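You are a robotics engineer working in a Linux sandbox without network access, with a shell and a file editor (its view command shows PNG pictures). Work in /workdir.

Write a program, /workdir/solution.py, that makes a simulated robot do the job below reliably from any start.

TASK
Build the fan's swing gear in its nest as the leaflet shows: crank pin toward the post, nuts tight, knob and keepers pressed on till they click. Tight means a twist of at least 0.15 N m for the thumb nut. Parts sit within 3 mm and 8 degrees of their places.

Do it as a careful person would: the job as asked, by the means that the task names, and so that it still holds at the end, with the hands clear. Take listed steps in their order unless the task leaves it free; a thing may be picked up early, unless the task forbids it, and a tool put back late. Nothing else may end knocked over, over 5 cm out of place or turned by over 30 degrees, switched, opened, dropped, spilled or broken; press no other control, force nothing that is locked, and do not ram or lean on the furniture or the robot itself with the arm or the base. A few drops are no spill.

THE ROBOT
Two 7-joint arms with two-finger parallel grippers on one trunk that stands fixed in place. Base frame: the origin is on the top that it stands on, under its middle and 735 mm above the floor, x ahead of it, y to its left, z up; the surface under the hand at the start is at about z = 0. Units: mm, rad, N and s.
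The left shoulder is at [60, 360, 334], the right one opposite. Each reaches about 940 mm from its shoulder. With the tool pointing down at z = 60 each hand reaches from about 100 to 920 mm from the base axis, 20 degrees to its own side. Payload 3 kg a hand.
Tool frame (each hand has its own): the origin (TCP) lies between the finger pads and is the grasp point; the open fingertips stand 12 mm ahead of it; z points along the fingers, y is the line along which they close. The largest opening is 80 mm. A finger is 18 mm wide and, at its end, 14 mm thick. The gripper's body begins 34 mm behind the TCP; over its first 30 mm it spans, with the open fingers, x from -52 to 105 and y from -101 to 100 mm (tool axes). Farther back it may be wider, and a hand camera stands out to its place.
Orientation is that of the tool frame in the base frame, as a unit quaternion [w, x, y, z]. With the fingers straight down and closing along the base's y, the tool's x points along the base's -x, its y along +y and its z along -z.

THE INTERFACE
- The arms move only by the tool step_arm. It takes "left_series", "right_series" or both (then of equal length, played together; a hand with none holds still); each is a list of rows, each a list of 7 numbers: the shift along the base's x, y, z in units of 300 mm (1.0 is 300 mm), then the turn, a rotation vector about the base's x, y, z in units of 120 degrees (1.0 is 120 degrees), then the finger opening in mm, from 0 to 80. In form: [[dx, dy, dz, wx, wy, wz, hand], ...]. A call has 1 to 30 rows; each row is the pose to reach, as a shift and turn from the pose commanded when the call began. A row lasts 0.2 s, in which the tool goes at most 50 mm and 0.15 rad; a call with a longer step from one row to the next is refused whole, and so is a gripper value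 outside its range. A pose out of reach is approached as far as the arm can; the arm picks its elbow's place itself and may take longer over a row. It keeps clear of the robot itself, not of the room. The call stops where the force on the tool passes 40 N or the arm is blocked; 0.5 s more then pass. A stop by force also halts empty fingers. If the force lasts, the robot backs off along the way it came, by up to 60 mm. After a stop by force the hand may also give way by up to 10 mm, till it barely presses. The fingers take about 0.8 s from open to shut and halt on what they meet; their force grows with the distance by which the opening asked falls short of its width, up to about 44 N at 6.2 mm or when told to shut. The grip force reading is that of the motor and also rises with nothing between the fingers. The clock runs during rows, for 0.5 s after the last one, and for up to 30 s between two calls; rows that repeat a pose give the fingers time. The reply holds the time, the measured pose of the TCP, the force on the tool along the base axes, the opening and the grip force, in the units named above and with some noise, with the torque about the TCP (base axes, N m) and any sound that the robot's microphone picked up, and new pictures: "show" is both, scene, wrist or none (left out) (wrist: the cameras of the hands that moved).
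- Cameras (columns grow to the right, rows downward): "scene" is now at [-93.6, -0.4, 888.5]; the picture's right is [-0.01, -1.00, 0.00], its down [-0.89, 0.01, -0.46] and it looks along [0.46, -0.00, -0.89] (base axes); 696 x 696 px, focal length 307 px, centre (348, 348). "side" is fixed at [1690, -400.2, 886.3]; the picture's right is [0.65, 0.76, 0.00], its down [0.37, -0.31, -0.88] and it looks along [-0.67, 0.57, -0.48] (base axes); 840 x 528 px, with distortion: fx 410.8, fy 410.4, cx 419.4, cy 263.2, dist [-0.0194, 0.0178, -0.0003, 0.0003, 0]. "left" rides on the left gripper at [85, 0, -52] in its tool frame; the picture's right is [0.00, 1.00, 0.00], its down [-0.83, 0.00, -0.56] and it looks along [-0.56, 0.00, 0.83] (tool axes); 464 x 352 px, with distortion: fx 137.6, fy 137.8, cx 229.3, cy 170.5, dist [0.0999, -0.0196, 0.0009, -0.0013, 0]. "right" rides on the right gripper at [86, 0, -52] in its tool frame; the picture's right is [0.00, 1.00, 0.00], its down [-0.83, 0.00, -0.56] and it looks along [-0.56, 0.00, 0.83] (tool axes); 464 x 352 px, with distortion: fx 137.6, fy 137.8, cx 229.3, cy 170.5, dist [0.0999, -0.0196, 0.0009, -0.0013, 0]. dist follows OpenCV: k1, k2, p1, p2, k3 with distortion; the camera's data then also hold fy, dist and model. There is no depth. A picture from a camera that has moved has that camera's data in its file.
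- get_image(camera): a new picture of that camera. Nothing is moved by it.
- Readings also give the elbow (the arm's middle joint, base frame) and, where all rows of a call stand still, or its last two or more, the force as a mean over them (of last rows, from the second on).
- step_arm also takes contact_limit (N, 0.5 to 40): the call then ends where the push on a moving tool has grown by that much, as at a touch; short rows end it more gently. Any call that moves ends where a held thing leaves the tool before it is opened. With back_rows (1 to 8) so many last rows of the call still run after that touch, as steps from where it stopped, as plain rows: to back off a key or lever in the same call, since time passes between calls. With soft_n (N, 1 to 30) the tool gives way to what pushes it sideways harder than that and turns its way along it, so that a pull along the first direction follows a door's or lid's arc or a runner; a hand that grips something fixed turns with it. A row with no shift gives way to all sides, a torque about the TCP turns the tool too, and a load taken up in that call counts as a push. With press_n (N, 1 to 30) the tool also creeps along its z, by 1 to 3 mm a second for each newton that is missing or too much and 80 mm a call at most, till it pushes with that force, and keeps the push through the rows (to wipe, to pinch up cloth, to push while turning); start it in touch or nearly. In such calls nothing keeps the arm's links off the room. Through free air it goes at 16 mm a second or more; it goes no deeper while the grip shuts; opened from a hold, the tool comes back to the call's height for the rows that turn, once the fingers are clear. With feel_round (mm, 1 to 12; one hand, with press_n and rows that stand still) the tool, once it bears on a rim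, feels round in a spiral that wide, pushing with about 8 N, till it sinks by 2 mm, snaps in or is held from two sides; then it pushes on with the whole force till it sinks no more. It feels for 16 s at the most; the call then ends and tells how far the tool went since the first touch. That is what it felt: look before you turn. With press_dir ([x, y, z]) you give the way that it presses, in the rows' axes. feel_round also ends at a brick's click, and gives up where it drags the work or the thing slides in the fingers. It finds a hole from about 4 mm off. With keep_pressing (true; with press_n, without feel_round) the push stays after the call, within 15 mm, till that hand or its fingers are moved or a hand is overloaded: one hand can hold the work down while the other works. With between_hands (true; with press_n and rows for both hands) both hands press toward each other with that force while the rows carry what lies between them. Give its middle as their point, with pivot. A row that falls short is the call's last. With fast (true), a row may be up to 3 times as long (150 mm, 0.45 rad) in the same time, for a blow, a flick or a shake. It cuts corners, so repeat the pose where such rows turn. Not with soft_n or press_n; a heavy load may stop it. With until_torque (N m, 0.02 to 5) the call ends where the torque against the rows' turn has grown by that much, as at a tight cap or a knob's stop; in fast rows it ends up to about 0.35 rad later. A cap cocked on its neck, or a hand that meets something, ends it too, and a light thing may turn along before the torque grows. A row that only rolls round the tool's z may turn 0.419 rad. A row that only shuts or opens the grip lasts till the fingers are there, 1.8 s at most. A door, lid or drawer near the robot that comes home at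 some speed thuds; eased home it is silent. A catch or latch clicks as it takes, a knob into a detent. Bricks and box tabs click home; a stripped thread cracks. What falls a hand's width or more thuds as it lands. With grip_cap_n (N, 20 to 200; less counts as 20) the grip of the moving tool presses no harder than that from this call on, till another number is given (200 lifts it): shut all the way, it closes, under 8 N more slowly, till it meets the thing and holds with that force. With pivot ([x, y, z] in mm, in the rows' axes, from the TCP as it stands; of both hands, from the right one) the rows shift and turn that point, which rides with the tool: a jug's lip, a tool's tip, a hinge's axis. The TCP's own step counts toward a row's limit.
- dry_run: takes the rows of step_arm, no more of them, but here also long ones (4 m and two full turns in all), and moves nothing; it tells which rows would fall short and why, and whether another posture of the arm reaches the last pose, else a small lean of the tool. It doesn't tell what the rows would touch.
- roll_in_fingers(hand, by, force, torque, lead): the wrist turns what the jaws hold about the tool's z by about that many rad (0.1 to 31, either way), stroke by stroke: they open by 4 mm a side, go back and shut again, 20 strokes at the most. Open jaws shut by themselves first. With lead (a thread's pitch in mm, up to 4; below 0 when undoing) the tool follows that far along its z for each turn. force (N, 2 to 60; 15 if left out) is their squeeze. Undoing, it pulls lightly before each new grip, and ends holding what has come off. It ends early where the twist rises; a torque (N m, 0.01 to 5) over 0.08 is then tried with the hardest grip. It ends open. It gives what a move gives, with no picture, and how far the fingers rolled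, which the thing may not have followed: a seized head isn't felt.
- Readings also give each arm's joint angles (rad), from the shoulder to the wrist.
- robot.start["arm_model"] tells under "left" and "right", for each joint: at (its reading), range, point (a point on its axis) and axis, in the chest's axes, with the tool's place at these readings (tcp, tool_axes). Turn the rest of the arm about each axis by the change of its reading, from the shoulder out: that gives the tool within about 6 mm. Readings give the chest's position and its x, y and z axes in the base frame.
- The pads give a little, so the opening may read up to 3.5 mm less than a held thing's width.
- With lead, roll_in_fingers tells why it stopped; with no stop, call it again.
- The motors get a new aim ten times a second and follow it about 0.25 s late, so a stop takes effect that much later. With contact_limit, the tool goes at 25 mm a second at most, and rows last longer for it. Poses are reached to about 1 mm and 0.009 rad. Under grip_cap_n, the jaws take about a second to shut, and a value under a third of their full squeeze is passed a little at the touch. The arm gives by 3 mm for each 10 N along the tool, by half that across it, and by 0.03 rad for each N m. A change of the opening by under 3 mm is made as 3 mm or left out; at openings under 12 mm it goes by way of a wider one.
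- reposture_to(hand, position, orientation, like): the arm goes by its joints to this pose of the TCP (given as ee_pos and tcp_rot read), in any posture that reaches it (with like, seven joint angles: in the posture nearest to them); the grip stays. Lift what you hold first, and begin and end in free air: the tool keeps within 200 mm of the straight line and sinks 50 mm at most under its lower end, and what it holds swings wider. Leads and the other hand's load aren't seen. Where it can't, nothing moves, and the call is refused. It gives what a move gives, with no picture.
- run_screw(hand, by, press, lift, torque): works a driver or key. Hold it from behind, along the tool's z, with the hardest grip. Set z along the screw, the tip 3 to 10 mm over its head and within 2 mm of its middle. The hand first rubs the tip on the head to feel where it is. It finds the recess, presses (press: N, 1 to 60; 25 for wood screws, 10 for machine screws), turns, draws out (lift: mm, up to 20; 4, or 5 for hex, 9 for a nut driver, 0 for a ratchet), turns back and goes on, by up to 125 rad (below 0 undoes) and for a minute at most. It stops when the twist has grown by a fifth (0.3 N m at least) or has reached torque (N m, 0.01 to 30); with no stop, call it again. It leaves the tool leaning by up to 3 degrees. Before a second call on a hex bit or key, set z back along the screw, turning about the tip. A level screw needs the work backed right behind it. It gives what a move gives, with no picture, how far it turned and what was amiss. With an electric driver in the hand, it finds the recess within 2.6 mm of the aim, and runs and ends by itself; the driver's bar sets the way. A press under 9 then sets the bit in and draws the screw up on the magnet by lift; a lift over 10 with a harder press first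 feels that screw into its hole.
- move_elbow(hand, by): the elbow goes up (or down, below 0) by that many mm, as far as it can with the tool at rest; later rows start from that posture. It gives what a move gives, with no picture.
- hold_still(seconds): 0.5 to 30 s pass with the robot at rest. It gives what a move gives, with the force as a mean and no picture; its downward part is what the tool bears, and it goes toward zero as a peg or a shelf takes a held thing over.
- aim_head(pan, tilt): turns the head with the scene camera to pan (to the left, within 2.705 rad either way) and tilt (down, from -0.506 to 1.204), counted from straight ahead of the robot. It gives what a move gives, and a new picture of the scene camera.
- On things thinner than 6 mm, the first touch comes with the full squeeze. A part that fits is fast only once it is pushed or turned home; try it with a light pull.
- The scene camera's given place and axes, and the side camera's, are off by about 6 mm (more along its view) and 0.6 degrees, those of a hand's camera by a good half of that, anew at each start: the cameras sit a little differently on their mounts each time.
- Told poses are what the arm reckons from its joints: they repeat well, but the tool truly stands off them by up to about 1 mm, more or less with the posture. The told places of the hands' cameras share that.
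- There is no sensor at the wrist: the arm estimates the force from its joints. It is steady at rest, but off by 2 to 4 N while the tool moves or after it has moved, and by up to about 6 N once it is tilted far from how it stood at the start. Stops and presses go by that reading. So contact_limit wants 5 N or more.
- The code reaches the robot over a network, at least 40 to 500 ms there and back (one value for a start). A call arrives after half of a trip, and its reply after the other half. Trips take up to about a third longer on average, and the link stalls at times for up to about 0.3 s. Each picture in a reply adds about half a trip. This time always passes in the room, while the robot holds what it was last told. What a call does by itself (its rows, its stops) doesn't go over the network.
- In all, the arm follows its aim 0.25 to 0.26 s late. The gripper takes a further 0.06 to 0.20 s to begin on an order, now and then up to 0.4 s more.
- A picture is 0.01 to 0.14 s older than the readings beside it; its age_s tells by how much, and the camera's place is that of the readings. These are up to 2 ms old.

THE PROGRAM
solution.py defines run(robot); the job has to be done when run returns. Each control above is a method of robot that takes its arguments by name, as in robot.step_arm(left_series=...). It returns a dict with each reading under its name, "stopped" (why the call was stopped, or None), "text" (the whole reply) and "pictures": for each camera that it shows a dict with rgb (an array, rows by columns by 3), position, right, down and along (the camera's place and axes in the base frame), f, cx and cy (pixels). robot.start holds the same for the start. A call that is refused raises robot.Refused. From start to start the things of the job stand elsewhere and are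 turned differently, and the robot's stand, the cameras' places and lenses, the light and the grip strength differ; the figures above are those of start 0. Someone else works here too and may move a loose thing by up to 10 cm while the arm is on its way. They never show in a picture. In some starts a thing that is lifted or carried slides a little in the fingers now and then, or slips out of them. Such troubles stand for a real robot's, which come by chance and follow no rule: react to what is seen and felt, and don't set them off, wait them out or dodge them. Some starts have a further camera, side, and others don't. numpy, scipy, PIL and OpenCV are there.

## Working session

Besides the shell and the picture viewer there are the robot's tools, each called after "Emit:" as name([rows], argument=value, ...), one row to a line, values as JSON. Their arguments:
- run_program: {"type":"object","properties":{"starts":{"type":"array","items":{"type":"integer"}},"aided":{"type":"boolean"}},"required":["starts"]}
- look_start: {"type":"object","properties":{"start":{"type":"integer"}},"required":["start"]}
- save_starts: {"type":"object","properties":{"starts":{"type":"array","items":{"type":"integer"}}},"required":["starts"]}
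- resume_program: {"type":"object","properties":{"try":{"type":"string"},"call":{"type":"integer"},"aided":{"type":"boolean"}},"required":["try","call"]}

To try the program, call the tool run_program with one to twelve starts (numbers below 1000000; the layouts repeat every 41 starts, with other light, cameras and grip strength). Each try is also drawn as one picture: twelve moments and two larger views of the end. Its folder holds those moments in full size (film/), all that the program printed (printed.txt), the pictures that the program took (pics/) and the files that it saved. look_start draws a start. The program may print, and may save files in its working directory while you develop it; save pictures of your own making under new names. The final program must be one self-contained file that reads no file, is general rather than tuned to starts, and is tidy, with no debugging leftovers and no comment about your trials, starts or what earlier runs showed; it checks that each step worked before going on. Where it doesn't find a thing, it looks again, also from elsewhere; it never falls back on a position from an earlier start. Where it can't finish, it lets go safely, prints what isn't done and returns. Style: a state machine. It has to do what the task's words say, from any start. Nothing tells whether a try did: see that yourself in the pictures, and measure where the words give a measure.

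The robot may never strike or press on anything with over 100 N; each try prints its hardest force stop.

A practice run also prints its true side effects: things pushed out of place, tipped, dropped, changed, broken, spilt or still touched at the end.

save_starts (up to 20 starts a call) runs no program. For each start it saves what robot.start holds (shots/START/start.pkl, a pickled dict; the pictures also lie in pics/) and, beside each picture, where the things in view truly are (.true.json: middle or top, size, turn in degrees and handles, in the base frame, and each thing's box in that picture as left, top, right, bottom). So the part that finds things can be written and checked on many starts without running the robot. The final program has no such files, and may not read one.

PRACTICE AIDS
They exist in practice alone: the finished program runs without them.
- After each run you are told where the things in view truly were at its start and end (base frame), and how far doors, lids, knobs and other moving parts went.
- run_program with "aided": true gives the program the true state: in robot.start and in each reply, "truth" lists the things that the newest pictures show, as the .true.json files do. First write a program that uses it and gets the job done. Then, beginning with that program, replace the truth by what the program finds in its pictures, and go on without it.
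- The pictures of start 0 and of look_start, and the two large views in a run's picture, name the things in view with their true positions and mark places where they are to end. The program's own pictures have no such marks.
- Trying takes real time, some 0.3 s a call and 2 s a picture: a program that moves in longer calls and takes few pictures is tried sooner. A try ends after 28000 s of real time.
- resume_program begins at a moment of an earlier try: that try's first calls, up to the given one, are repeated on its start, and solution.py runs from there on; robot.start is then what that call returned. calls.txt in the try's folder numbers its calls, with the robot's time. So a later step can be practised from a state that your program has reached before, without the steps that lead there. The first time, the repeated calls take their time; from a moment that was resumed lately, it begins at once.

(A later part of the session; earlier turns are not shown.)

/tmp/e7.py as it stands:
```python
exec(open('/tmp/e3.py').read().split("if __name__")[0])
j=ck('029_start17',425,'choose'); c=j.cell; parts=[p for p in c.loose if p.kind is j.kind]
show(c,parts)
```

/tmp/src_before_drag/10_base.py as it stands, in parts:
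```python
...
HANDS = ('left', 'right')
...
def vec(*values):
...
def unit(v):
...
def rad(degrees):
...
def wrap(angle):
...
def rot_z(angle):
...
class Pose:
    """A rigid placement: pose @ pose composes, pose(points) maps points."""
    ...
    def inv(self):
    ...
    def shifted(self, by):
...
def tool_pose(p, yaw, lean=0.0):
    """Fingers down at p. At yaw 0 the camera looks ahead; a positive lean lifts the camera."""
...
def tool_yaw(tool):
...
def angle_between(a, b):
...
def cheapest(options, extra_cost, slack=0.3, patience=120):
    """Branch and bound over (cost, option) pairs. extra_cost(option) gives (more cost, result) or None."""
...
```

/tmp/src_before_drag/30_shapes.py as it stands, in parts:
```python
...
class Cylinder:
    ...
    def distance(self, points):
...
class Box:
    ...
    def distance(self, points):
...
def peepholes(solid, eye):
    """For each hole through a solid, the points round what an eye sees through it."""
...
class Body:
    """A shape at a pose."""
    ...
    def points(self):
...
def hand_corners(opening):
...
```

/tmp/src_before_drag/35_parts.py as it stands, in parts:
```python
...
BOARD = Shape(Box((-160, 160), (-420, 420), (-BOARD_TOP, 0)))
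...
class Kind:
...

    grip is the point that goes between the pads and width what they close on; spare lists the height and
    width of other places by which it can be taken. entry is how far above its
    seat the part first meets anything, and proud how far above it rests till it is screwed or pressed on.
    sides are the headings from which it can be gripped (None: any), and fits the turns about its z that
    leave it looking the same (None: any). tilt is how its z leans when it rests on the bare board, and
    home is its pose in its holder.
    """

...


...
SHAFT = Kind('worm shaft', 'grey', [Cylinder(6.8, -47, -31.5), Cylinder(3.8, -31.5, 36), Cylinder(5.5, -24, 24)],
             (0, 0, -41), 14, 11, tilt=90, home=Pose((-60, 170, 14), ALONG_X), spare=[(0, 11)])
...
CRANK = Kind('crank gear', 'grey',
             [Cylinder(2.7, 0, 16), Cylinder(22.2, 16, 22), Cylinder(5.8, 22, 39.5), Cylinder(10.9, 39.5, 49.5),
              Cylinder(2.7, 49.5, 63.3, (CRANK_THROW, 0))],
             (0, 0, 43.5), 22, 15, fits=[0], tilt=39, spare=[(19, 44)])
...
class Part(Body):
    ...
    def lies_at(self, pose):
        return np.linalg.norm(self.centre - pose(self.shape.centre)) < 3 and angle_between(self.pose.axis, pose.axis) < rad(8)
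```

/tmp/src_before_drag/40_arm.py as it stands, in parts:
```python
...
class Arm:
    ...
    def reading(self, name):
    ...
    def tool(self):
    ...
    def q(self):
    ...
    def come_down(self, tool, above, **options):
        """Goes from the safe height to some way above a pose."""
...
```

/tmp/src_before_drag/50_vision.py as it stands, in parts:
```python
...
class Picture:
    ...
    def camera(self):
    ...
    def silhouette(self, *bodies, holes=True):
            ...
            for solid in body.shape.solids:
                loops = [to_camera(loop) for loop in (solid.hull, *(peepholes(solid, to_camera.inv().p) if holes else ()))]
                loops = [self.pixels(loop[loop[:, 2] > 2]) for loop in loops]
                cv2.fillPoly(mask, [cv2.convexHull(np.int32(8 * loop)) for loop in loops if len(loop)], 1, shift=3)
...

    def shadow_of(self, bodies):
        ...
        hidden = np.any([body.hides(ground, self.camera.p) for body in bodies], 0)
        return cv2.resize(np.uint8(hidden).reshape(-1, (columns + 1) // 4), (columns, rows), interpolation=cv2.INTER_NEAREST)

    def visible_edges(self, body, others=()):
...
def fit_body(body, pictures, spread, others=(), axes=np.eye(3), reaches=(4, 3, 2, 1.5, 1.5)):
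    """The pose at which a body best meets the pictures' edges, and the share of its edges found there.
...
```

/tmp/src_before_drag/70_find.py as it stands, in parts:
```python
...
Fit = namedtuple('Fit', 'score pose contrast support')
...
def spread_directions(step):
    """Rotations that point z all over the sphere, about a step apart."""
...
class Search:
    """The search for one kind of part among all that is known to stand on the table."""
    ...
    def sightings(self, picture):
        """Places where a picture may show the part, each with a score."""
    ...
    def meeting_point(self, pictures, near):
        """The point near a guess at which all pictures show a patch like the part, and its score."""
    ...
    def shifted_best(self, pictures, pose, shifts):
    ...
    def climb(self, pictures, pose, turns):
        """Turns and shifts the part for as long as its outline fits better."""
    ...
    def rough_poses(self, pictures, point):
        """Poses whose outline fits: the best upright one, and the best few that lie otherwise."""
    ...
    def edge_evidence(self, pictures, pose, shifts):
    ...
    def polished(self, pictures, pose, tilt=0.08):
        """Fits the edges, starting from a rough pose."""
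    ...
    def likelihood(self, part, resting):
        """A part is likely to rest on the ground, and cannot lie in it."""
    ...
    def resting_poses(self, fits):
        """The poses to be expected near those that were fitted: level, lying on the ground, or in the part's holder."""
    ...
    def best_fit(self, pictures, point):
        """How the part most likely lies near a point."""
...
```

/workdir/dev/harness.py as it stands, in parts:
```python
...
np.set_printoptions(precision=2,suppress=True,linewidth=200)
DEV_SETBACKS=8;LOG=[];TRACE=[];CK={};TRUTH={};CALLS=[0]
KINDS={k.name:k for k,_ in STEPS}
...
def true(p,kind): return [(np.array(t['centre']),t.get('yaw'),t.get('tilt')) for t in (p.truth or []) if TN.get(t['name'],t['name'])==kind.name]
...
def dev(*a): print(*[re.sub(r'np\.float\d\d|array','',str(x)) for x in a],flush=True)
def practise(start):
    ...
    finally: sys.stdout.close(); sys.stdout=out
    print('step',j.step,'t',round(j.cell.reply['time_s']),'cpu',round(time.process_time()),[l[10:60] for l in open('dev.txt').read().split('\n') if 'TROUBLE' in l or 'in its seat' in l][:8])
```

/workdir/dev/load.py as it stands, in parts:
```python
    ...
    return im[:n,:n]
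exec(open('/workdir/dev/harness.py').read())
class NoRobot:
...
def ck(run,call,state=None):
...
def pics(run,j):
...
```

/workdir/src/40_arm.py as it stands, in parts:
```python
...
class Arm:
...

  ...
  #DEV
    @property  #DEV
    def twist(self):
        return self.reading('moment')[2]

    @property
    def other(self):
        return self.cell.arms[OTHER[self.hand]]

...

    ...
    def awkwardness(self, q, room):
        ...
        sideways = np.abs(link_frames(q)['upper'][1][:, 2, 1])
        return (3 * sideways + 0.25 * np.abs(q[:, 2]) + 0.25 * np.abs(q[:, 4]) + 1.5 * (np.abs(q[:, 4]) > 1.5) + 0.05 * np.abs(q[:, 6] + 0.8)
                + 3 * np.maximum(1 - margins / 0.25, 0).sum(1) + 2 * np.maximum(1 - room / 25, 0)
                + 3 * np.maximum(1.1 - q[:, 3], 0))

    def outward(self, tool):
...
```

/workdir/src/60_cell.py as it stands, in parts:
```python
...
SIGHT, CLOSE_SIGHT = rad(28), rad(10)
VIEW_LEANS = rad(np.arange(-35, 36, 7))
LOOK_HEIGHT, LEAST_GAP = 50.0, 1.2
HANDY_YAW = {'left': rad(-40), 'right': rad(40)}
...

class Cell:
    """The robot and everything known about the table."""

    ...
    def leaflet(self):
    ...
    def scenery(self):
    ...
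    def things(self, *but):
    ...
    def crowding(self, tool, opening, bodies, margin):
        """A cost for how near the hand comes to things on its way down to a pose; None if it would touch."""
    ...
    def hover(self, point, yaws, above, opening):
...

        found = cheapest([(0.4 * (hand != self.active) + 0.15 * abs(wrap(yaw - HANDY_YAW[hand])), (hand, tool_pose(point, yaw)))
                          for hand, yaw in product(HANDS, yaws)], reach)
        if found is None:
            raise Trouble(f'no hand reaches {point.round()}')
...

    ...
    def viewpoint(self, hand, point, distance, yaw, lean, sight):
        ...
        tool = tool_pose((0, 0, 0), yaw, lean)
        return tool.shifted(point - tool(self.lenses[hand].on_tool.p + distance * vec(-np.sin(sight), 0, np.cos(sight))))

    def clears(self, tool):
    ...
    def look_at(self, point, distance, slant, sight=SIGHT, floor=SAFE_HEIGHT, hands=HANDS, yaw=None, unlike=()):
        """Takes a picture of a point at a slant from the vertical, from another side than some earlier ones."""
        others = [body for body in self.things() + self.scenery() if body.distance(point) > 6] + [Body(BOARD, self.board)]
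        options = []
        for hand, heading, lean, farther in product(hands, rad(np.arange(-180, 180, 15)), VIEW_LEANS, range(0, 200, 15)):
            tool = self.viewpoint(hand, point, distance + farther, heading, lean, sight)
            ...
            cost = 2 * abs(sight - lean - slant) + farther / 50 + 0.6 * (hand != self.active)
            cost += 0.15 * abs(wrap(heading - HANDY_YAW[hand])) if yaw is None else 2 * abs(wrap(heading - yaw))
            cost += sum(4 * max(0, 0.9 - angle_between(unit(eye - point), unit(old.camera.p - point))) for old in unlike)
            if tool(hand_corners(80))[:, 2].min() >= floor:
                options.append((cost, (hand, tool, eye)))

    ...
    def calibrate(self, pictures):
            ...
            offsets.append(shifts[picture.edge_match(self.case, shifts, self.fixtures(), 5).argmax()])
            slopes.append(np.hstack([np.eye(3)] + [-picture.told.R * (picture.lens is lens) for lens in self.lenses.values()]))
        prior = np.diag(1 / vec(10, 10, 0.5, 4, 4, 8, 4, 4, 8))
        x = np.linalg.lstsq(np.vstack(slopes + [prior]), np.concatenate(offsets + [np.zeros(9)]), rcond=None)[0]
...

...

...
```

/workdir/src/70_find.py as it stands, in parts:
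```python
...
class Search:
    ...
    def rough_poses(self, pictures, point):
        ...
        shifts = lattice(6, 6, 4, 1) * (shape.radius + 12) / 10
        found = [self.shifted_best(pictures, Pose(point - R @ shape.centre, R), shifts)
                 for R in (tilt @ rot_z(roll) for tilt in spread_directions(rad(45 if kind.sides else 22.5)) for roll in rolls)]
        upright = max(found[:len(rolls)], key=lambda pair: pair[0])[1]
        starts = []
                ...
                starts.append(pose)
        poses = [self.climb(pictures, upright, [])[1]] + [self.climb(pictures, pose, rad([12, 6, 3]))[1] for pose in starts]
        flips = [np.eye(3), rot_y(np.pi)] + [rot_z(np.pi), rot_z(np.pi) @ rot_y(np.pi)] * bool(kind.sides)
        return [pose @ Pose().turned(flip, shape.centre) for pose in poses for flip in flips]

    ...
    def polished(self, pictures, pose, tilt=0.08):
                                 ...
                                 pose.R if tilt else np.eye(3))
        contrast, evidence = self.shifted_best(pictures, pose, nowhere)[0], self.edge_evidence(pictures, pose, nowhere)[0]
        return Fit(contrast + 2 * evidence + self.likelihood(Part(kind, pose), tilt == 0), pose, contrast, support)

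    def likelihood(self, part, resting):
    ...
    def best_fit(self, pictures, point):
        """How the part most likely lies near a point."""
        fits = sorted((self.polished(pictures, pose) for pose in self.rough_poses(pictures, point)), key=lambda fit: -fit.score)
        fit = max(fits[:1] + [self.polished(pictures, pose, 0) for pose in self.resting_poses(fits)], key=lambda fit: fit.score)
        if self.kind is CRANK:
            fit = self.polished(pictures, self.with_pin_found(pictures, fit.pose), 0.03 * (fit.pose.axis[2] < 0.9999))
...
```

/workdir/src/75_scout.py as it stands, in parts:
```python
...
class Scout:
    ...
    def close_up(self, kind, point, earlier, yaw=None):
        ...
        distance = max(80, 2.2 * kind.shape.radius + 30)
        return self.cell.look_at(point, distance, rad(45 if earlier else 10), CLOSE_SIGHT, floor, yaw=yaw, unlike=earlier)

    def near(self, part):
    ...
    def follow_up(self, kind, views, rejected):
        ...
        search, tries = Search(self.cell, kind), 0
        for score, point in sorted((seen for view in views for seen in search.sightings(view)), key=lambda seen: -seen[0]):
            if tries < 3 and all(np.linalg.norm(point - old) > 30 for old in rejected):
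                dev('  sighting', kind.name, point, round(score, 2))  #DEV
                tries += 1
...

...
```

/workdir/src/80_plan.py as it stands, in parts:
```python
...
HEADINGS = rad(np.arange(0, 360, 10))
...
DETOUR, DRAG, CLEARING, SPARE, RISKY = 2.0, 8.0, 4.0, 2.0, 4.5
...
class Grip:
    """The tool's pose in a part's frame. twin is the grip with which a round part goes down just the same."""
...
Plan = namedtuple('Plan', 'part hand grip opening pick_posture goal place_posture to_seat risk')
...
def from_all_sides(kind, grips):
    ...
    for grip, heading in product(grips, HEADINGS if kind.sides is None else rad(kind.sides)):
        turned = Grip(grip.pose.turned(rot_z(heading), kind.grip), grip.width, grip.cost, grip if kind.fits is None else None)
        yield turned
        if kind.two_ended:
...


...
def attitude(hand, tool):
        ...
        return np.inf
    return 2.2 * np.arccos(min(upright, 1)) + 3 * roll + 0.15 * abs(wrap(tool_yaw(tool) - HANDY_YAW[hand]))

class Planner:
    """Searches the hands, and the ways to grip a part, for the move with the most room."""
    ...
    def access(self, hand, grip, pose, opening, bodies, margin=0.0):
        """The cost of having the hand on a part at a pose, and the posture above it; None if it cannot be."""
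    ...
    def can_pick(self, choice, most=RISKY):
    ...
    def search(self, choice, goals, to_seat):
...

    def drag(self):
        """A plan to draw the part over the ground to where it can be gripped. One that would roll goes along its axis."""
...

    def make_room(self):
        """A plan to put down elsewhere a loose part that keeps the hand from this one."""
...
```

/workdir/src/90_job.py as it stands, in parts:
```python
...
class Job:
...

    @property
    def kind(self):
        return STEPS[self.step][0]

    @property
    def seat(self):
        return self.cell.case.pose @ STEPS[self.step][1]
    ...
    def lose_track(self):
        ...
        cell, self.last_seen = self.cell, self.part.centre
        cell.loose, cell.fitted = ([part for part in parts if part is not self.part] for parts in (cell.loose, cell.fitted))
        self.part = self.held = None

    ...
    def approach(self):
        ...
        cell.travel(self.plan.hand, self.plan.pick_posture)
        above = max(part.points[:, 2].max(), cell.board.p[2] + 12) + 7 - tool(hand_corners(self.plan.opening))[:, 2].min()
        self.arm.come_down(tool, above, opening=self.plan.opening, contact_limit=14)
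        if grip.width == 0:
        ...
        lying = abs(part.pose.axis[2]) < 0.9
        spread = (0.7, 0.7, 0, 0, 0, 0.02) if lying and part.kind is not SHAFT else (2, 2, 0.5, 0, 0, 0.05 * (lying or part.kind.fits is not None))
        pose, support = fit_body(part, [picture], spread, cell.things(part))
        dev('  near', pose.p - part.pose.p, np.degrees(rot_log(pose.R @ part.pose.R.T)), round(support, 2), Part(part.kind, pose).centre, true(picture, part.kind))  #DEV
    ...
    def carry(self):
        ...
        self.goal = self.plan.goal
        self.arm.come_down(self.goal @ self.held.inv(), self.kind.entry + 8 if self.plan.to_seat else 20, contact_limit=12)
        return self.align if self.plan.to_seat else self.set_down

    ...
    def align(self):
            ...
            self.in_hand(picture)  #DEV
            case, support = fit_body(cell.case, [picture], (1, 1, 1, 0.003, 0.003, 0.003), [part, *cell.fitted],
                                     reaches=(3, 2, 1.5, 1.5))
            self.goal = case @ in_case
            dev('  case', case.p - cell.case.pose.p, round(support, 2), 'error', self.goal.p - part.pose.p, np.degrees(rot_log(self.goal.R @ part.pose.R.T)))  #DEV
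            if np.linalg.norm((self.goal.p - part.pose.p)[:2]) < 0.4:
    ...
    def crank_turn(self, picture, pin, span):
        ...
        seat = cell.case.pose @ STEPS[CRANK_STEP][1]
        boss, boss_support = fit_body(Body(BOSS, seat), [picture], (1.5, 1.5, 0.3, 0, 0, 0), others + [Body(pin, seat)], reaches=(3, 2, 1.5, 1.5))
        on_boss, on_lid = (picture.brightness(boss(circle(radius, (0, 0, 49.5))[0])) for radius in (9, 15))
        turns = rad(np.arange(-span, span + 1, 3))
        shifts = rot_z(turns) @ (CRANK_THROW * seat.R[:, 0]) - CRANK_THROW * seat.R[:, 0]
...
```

```bash
cd /workdir; sed -n 66,82p src/70_find.py; sed -n 50,60p src/20_kin.py; python3 - <<'E'
def edit(p,*pairs):
    s=open(p).read()
    for a,b in pairs:
        assert s.count(a)==1,(p,a,s.count(a))
        s=s.replace(a,b)
    open(p,'w').write(s)
edit('src/35_parts.py',
('''        return np.linalg.norm(self.centre - pose(self.shape.centre)) < 3 and angle_between(self.pose.axis, pose.axis) < rad(8)
''','''        shift = np.linalg.norm(self.centre - pose(self.shape.centre))
        return shift < 3 and angle_between(self.pose.axis, pose.axis) < rad(8)
'''),
('''    grip is the point that goes between the pads and width what they close on; spare lists the height and
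    width of other places by which it can be taken. entry is how far above its
    seat the part first meets anything, and proud how far above it rests till it is screwed or pressed on.
    sides are the headings from which it can be gripped (None: any), and fits the turns about its z that
    leave it looking the same (None: any). tilt is how its z leans when it rests on the bare board, and
    home is its pose in its holder.
''','''    grip, width: the point that goes between the pads, and what they close on.
    spare: the height and width of other places by which it can be taken.
    entry: how far above its seat it first meets anything.
    proud: how far above its seat it rests till it is screwed or pressed on.
    sides: the headings from which it can be gripped (None: any).
    fits: the turns about its z that leave it looking the same (None: any).
    tilt: how its z leans when it rests on the bare board.
    home: the pose that its holder on the board gives it.
'''))
edit('src/40_arm.py',
('''        return (3 * sideways + 0.25 * np.abs(q[:, 2]) + 0.25 * np.abs(q[:, 4]) + 1.5 * (np.abs(q[:, 4]) > 1.5) + 0.05 * np.abs(q[:, 6] + 0.8)
                + 3 * np.maximum(1 - margins / 0.25, 0).sum(1) + 2 * np.maximum(1 - room / 25, 0)
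                + 3 * np.maximum(1.1 - q[:, 3], 0))
''','''        upper_roll, fore_roll, hand_roll = np.abs(q[:, 2::2] + (0, 0, 0.8)).T
        twisted = 0.25 * (upper_roll + fore_roll) + 1.5 * (fore_roll > 1.5) + 0.05 * hand_roll
        cramped = 3 * np.maximum(1 - margins / 0.25, 0).sum(1) + 2 * np.maximum(1 - room / 25, 0)
        return 3 * sideways + twisted + cramped + 3 * np.maximum(1.1 - q[:, 3], 0)
'''),
('''    @property
    def force(self):  #DEV
        return vec(*self.reading('ft_force'))  #DEV
  #DEV
    @property  #DEV
''','''    @property  #DEV
    def force(self):  #DEV
        return vec(*self.reading('ft_force'))  #DEV
  #DEV
    @property
'''))
edit('src/50_vision.py',
('''                loops = [to_camera(loop) for loop in (solid.hull, *(peepholes(solid, to_camera.inv().p) if holes else ()))]
''','''                openings = peepholes(solid, to_camera.inv().p) if holes else ()
                loops = [to_camera(loop) for loop in (solid.hull, *openings)]
'''),
('''        return cv2.resize(np.uint8(hidden).reshape(-1, (columns + 1) // 4), (columns, rows), interpolation=cv2.INTER_NEAREST)
''','''        coarse = np.uint8(hidden).reshape(-1, (columns + 1) // 4)
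        return cv2.resize(coarse, (columns, rows), interpolation=cv2.INTER_NEAREST)
'''))
edit('src/60_cell.py',
('''        found = cheapest([(0.4 * (hand != self.active) + 0.15 * abs(wrap(yaw - HANDY_YAW[hand])), (hand, tool_pose(point, yaw)))
                          for hand, yaw in product(HANDS, yaws)], reach)
''','''        found = cheapest([(0.4 * (hand != self.active) + unhandiness(hand, yaw), (hand, tool_pose(point, yaw)))
                          for hand, yaw in product(HANDS, yaws)], reach)
'''),
('''class Cell:''','''def unhandiness(hand, yaw):
    return 0.15 * abs(wrap(yaw - HANDY_YAW[hand]))


class Cell:'''),
('''        return tool.shifted(point - tool(self.lenses[hand].on_tool.p + distance * vec(-np.sin(sight), 0, np.cos(sight))))
''','''        target = self.lenses[hand].on_tool.p + distance * vec(-np.sin(sight), 0, np.cos(sight))
        return tool.shifted(point - tool(target))
'''),
('''        others = [body for body in self.things() + self.scenery() if body.distance(point) > 6] + [Body(BOARD, self.board)]
''','''        others = [body for body in self.things() + self.scenery() if body.distance(point) > 6]
        others.append(Body(BOARD, self.board))
'''),
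("product(hands, rad(np.arange(-180, 180, 15)), VIEW_LEANS, range(0, 200, 15))","product(hands, VIEW_HEADINGS, VIEW_LEANS, range(0, 200, 15))"),
("VIEW_LEANS = rad(np.arange(-35, 36, 7))","VIEW_HEADINGS, VIEW_LEANS = rad(np.arange(-180, 180, 15)), rad(np.arange(-35, 36, 7))"),
("cost += 0.15 * abs(wrap(heading - HANDY_YAW[hand])) if yaw is None","cost += unhandiness(hand, heading) if yaw is None"),
('''            cost += sum(4 * max(0, 0.9 - angle_between(unit(eye - point), unit(old.camera.p - point))) for old in unlike)
''','''            for earlier in unlike:
                cost += 4 * max(0, 0.9 - angle_between(unit(eye - point), unit(earlier.camera.p - point)))
'''),
('''            slopes.append(np.hstack([np.eye(3)] + [-picture.told.R * (picture.lens is lens) for lens in self.lenses.values()]))
''','''            by_lens = [-picture.told.R * (picture.lens is lens) for lens in self.lenses.values()]
            slopes.append(np.hstack([np.eye(3), *by_lens]))
'''))
edit('src/70_find.py',
('''        found = [self.shifted_best(pictures, Pose(point - R @ shape.centre, R), shifts)
                 for R in (tilt @ rot_z(roll) for tilt in spread_directions(rad(45 if kind.sides else 22.5)) for roll in rolls)]
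''','''        turns = [tilt @ rot_z(roll) for tilt in spread_directions(rad(45 if kind.sides else 22.5)) for roll in rolls]
        found = [self.shifted_best(pictures, Pose(point - R @ shape.centre, R), shifts) for R in turns]
'''),
('''        poses = [self.climb(pictures, upright, [])[1]] + [self.climb(pictures, pose, rad([12, 6, 3]))[1] for pose in starts]
''','''        poses = [self.climb(pictures, upright, [])[1]]
        poses += [self.climb(pictures, pose, rad([12, 6, 3]))[1] for pose in starts]
'''),
('''        contrast, evidence = self.shifted_best(pictures, pose, nowhere)[0], self.edge_evidence(pictures, pose, nowhere)[0]
        return Fit(contrast + 2 * evidence + self.likelihood(Part(kind, pose), tilt == 0), pose, contrast, support)
''','''        colour = self.shifted_best(pictures, pose, nowhere)[0]
        edges = self.edge_evidence(pictures, pose, nowhere)[0]
        return Fit(colour + 2 * edges + self.likelihood(Part(kind, pose), tilt == 0), pose, colour, support)
'''),
('''        fits = sorted((self.polished(pictures, pose) for pose in self.rough_poses(pictures, point)), key=lambda fit: -fit.score)
        fit = max(fits[:1] + [self.polished(pictures, pose, 0) for pose in self.resting_poses(fits)], key=lambda fit: fit.score)
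''','''        fits = [self.polished(pictures, pose) for pose in self.rough_poses(pictures, point)]
        fits.sort(key=lambda fit: -fit.score)
        resting = [self.polished(pictures, pose, 0) for pose in self.resting_poses(fits)]
        fit = max(fits[:1] + resting, key=lambda fit: fit.score)
'''))
edit('src/75_scout.py',
('''        return self.cell.look_at(point, distance, rad(45 if earlier else 10), CLOSE_SIGHT, floor, yaw=yaw, unlike=earlier)
''','''        slant = rad(45 if earlier else 10)
        return self.cell.look_at(point, distance, slant, CLOSE_SIGHT, floor, yaw=yaw, unlike=earlier)
'''),
('''        for score, point in sorted((seen for view in views for seen in search.sightings(view)), key=lambda seen: -seen[0]):
''','''        sightings = [seen for view in views for seen in search.sightings(view)]
        for _, point in sorted(sightings, key=lambda seen: -seen[0]):
'''),
("dev('  sighting', kind.name, point, round(score, 2))","dev('  sighting', kind.name, point, round(_, 2))"))
edit('src/80_plan.py',
('''        turned = Grip(grip.pose.turned(rot_z(heading), kind.grip), grip.width, grip.cost, grip if kind.fits is None else None)
''','''        twin = grip if kind.fits is None else None
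        turned = Grip(grip.pose.turned(rot_z(heading), kind.grip), grip.width, grip.cost, twin)
'''),
("3 * roll + 0.15 * abs(wrap(tool_yaw(tool) - HANDY_YAW[hand]))","3 * roll + unhandiness(hand, tool_yaw(tool))"))
s=open('src/80_plan.py').read()
a=s.index("    def drag(self):"); b=s.index("    def make_room(self):")
s=s[:a]+'''    def slides(self):
        """Yields (cost, poses on the way) for the ways to slide the part. One that would roll should go lengthwise."""
        axis = self.part.pose.axis
        rolls = self.kind.fits is None and abs(axis[2]) < 0.5
        for way in rot_z(np.arctan2(axis[1], axis[0]) + HEADINGS[::3])[:, :, 0]:
            run = self.free_run(way)
            for steps in {min(len(run), most) for most in (7, 12, 22)} - {0, 1}:
                yield DRAG + rolls * (12 - 8 * (way @ axis) ** 2) + abs(steps - 9) / 6, run[:steps]

    def drag(self):
        """A plan to draw the part over the ground to where it can be gripped."""
        touches = self.touches()

        @lru_cache(None)
        def start(hand, grip):
            return self.access(hand, grip, self.part.pose, 0, self.others + [self.part], 2.5)

        def stroke(poses, option):
            hand, grip = option
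            blocked = (self.cell.crowding(pose @ grip.pose, 0, self.others, 0) is None for pose in poses)
            if not start(hand, grip) or any(blocked):
                return None
            risk, posture = start(hand, grip)
            end = self.access(hand, grip, poses[-1], 0, self.others)
            return end and (risk + end[0], Plan(self.part, hand, grip, 0, posture, poses[-1], None, False, risk))

        def complete(poses):
            moved = Planner(self.cell, Part(self.kind, poses[-1]), others=self.others)
            found = cheapest(touches, partial(stroke, poses), patience=20)
            return found if found and moved.can_pick(plain_grips) else None

        return cheapest(self.slides(), complete, patience=2)

'''+s[b:]
open('src/80_plan.py','w').write(s)
edit('src/90_job.py',
('''        cell.loose, cell.fitted = ([part for part in parts if part is not self.part] for parts in (cell.loose, cell.fitted))
''','''        cell.loose = [part for part in cell.loose if part is not self.part]
        cell.fitted = [part for part in cell.fitted if part is not self.part]
'''),
('''        above = max(part.points[:, 2].max(), cell.board.p[2] + 12) + 7 - tool(hand_corners(self.plan.opening))[:, 2].min()
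''','''        top = max(part.points[:, 2].max(), cell.board.p[2] + 12)
        above = top + 7 - tool(hand_corners(self.plan.opening))[:, 2].min()
'''),
('''        spread = (0.7, 0.7, 0, 0, 0, 0.02) if lying and part.kind is not SHAFT else (2, 2, 0.5, 0, 0, 0.05 * (lying or part.kind.fits is not None))
''','''        if lying and part.kind is not SHAFT:
            spread = (0.7, 0.7, 0, 0, 0, 0.02)
        else:
            spread = (2, 2, 0.5, 0, 0, 0.05 * (lying or part.kind.fits is not None))
'''),
('''        self.arm.come_down(self.goal @ self.held.inv(), self.kind.entry + 8 if self.plan.to_seat else 20, contact_limit=12)
''','''        above = self.kind.entry + 8 if self.plan.to_seat else 20
        self.arm.come_down(self.goal @ self.held.inv(), above, contact_limit=12)
'''),
('''(1.5, 1.5, 0.3, 0, 0, 0), others + [Body(pin, seat)], reaches=(3, 2, 1.5, 1.5))
''','''(1.5, 1.5, 0.3, 0, 0, 0),
                                      others + [Body(pin, seat)], reaches=(3, 2, 1.5, 1.5))
'''))
E
cat > head.txt <<'E'
"""Builds the fan's swing gear in its nest, in the order of the leaflet.

The hand cameras are calibrated on the gear case, and the loose parts are mapped by fitting their models
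to pictures. Each step then runs through the states of Job:

    choose -> approach -> grip -> carry -> align -> insert -> (screw, tighten | press) -> release -> verify

A part that cannot go straight to its seat is first put down for a new grip, drawn into the open, or freed
of a neighbour. A step that fails leads to recover, which clears the hand and looks for the part again.
Lengths are in mm and angles in rad.
"""
E
cat > final.sh <<'E'
#!/bin/bash
# builds the final solution: no harness, no DEV lines
cd /workdir; { cat head.txt; cat src/*.py | grep -v '#DEV'; printf '\n\ndef run(robot):\n    Job(robot).run()\n'; } > ${1:-solution.py}
python3 -c "import ast;ast.parse(open('${1:-solution.py}').read())"; grep -n '.\{121,\}\|dev(\|true(' ${1:-solution.py}; wc ${1:-solution.py}
E
chmod +x final.sh; ./final.sh /tmp/final.py; python3 - <<'E'
import ast,builtins,collections,re
s=open('/tmp/final.py').read(); t=ast.parse(s)
words=collections.Counter(re.findall(r'[A-Za-z_]\w*',s))
defs=set()
for n in ast.walk(t):
    if isinstance(n,(ast.FunctionDef,ast.ClassDef)): defs.add(n.name)
    if isinstance(n,ast.Name) and isinstance(n.ctx,ast.Store): defs.add(n.id)
    if isinstance(n,ast.arg): defs.add(n.arg)
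    if isinstance(n,ast.alias): defs.add(n.asname or n.name)
    if isinstance(n,ast.Attribute) and isinstance(n.ctx,ast.Store): defs.add(n.attr)
    if isinstance(n,ast.ExceptHandler) and n.name: defs.add(n.name)
print('unused',[d for d in defs if words[d]==1])
print('undefined',{n.id for n in ast.walk(t) if isinstance(n,ast.Name) and n.id not in defs and not hasattr(builtins,n.id)})
# unused locals
for f in ast.walk(t):
    if isinstance(f,ast.FunctionDef):
        st={n.id for n in ast.walk(f) if isinstance(n,ast.Name) and isinstance(n.ctx,ast.Store)}|{a.arg for a in f.args.args}
        ld={n.id for n in ast.walk(f) if isinstance(n,ast.Name) and isinstance(n.ctx,ast.Load)}
        u=st-ld-{'_','self'}
        if u: print(f.name,u)
E
```

```text
        found, size = [], 30 + self.kind.shape.radius
        for height in self.cell.ground(near) + np.arange(5, 75, 7):
            points = self.level_grid(near * (1, 1, 0) + UP * height, size + self.kind.girth, size / 30)
            score = np.min([self.patches(picture, points, size / 30) for picture in pictures], 0)
            score *= ramp(np.linalg.norm((points - near)[..., :2], axis=-1), size + 10, 0) ** 0.5 * (1 - height / 200)
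            found.append((score.max(), points.reshape(-1, 3)[score.argmax()]))
            if len(pictures) == 1:
                break
        return max(found, key=lambda pair: pair[0])

    # -- how it lies

    def padded_tint(self, picture):
        return np.pad(np.nan_to_num(self.tint(picture), nan=0.4), self.MARGIN, constant_values=0.4)

    def contrasts(self, picture, part, shifts):
        """For each shift, how much more of the part's colour lies inside its outline than just outside."""
    frames = link_frames(q)
    centres = [frames[frame][0][..., None, :] + np.linspace(a, b, n) @ np.swapaxes(frames[frame][1], -1, -2)
               for frame, a, b, _, n in LINKS]
    return np.concatenate(centres, -2) * MIRROR[hand]


def postures(hand, tool, step=0.04):
    """All postures that reach a tool pose, in closed form, sampled along the last joint."""
    p, R = tool.p * MIRROR[hand], tool.R * np.outer(MIRROR[hand], MIRROR[hand])
    q7 = np.arange(JOINT_LOW[6], JOINT_HIGH[6], step)
    wrist = R @ rot_z(-q7)
  2379  13554 113837 /tmp/final.py
unused ['__call__', '__matmul__']
undefined set()
outline {'eye'}
align {'support'}
```

```bash
cd /workdir; python3 - <<'E'
p='src/90_job.py'; s=open(p).read()
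s=s.replace('''            case, support = fit_body(cell.case, [picture], (1, 1, 1, 0.003, 0.003, 0.003), [part, *cell.fitted],
                                     reaches=(3, 2, 1.5, 1.5))''','''            case, _ = fit_body(cell.case, [picture], (1, 1, 1, 0.003, 0.003, 0.003), [part, *cell.fitted],
                               reaches=(3, 2, 1.5, 1.5))''').replace("dev('  case', case.p - cell.case.pose.p, round(support, 2)","dev('  case', case.p - cell.case.pose.p, round(_, 2)")
open(p,'w').write(s)
p='dev/harness.py'; s=open(p).read()
s=s.replace("DEV_SETBACKS=8;","DEV_SETBACKS=12;").replace("'cpu',round(time.process_time()),[l","'cpu',round(time.process_time()),'MB',__import__('resource').getrusage(0).ru_maxrss//1024,[l")
open(p,'w').write(s)
E
timeout 500 python3 /tmp/e7.py; timeout 300 python3 /tmp/e3.py 80 5 | cut -c1-200; cat > /tmp/v1.py <<'E'
exec(open('/workdir/dev/load.py').read())
j=ck('034_start97',215,'choose'); P=pics('034_start97',j); c=j.cell; c.loose=[p for p in c.loose if p.kind is not CRANK]
s=Search(c,CRANK); pt=s.meeting_point(P[2:4],vec(440,200,20)); print(pt); f=s.best_fit(P[2:4],pt[1]); print(Part(CRANK,f.pose).centre,f.pose.axis,f.score,f.contrast,f.support)
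print(s.sightings(P[2])[:2])
E
python3 /tmp/v1.py; ./mk.sh < dev/run_full.py
```

```text
    thumb nut cost 23.4 risk 9.8 drag right [ 185.38 -394.75   30.91] yaw -20 lean 50 open 0 -> [ 132.39 -494.49    7.2 ] 15 s
80 link [369. -81.  14.] z1.00 r416 [(8, 'fix'), (22, 'case')]
    link cost 10.0 risk 1.5 drag left [368.55 -81.2   31.55] yaw -80 lean 0 open 0 -> [334.7  -90.1   14.45] 12 s
5 pull knob [ 261. -186.   22.] z-0.00 r266 [(3, 'fix'), (56, 'fix')]
    pull knob cost 7.3 risk 2.8 seat left [ 260.3  -195.99   27.79] yaw -95 lean 45 open 31 -> [359.74  31.99  78.08] 3 s
(np.float32(0.37868467), array([435.79, 208.41,  16.93]))
[441.34 198.64  37.14] [-0.54 -0.37  0.76] 1.086915373802185 0.72742456 0.6488569974899292
[(np.float64(0.5750357508659363), array([449.93, 205.89,  16.93])), (np.float64(0.30322352051734924), array([531.93, 237.89,  16.93]))]
```

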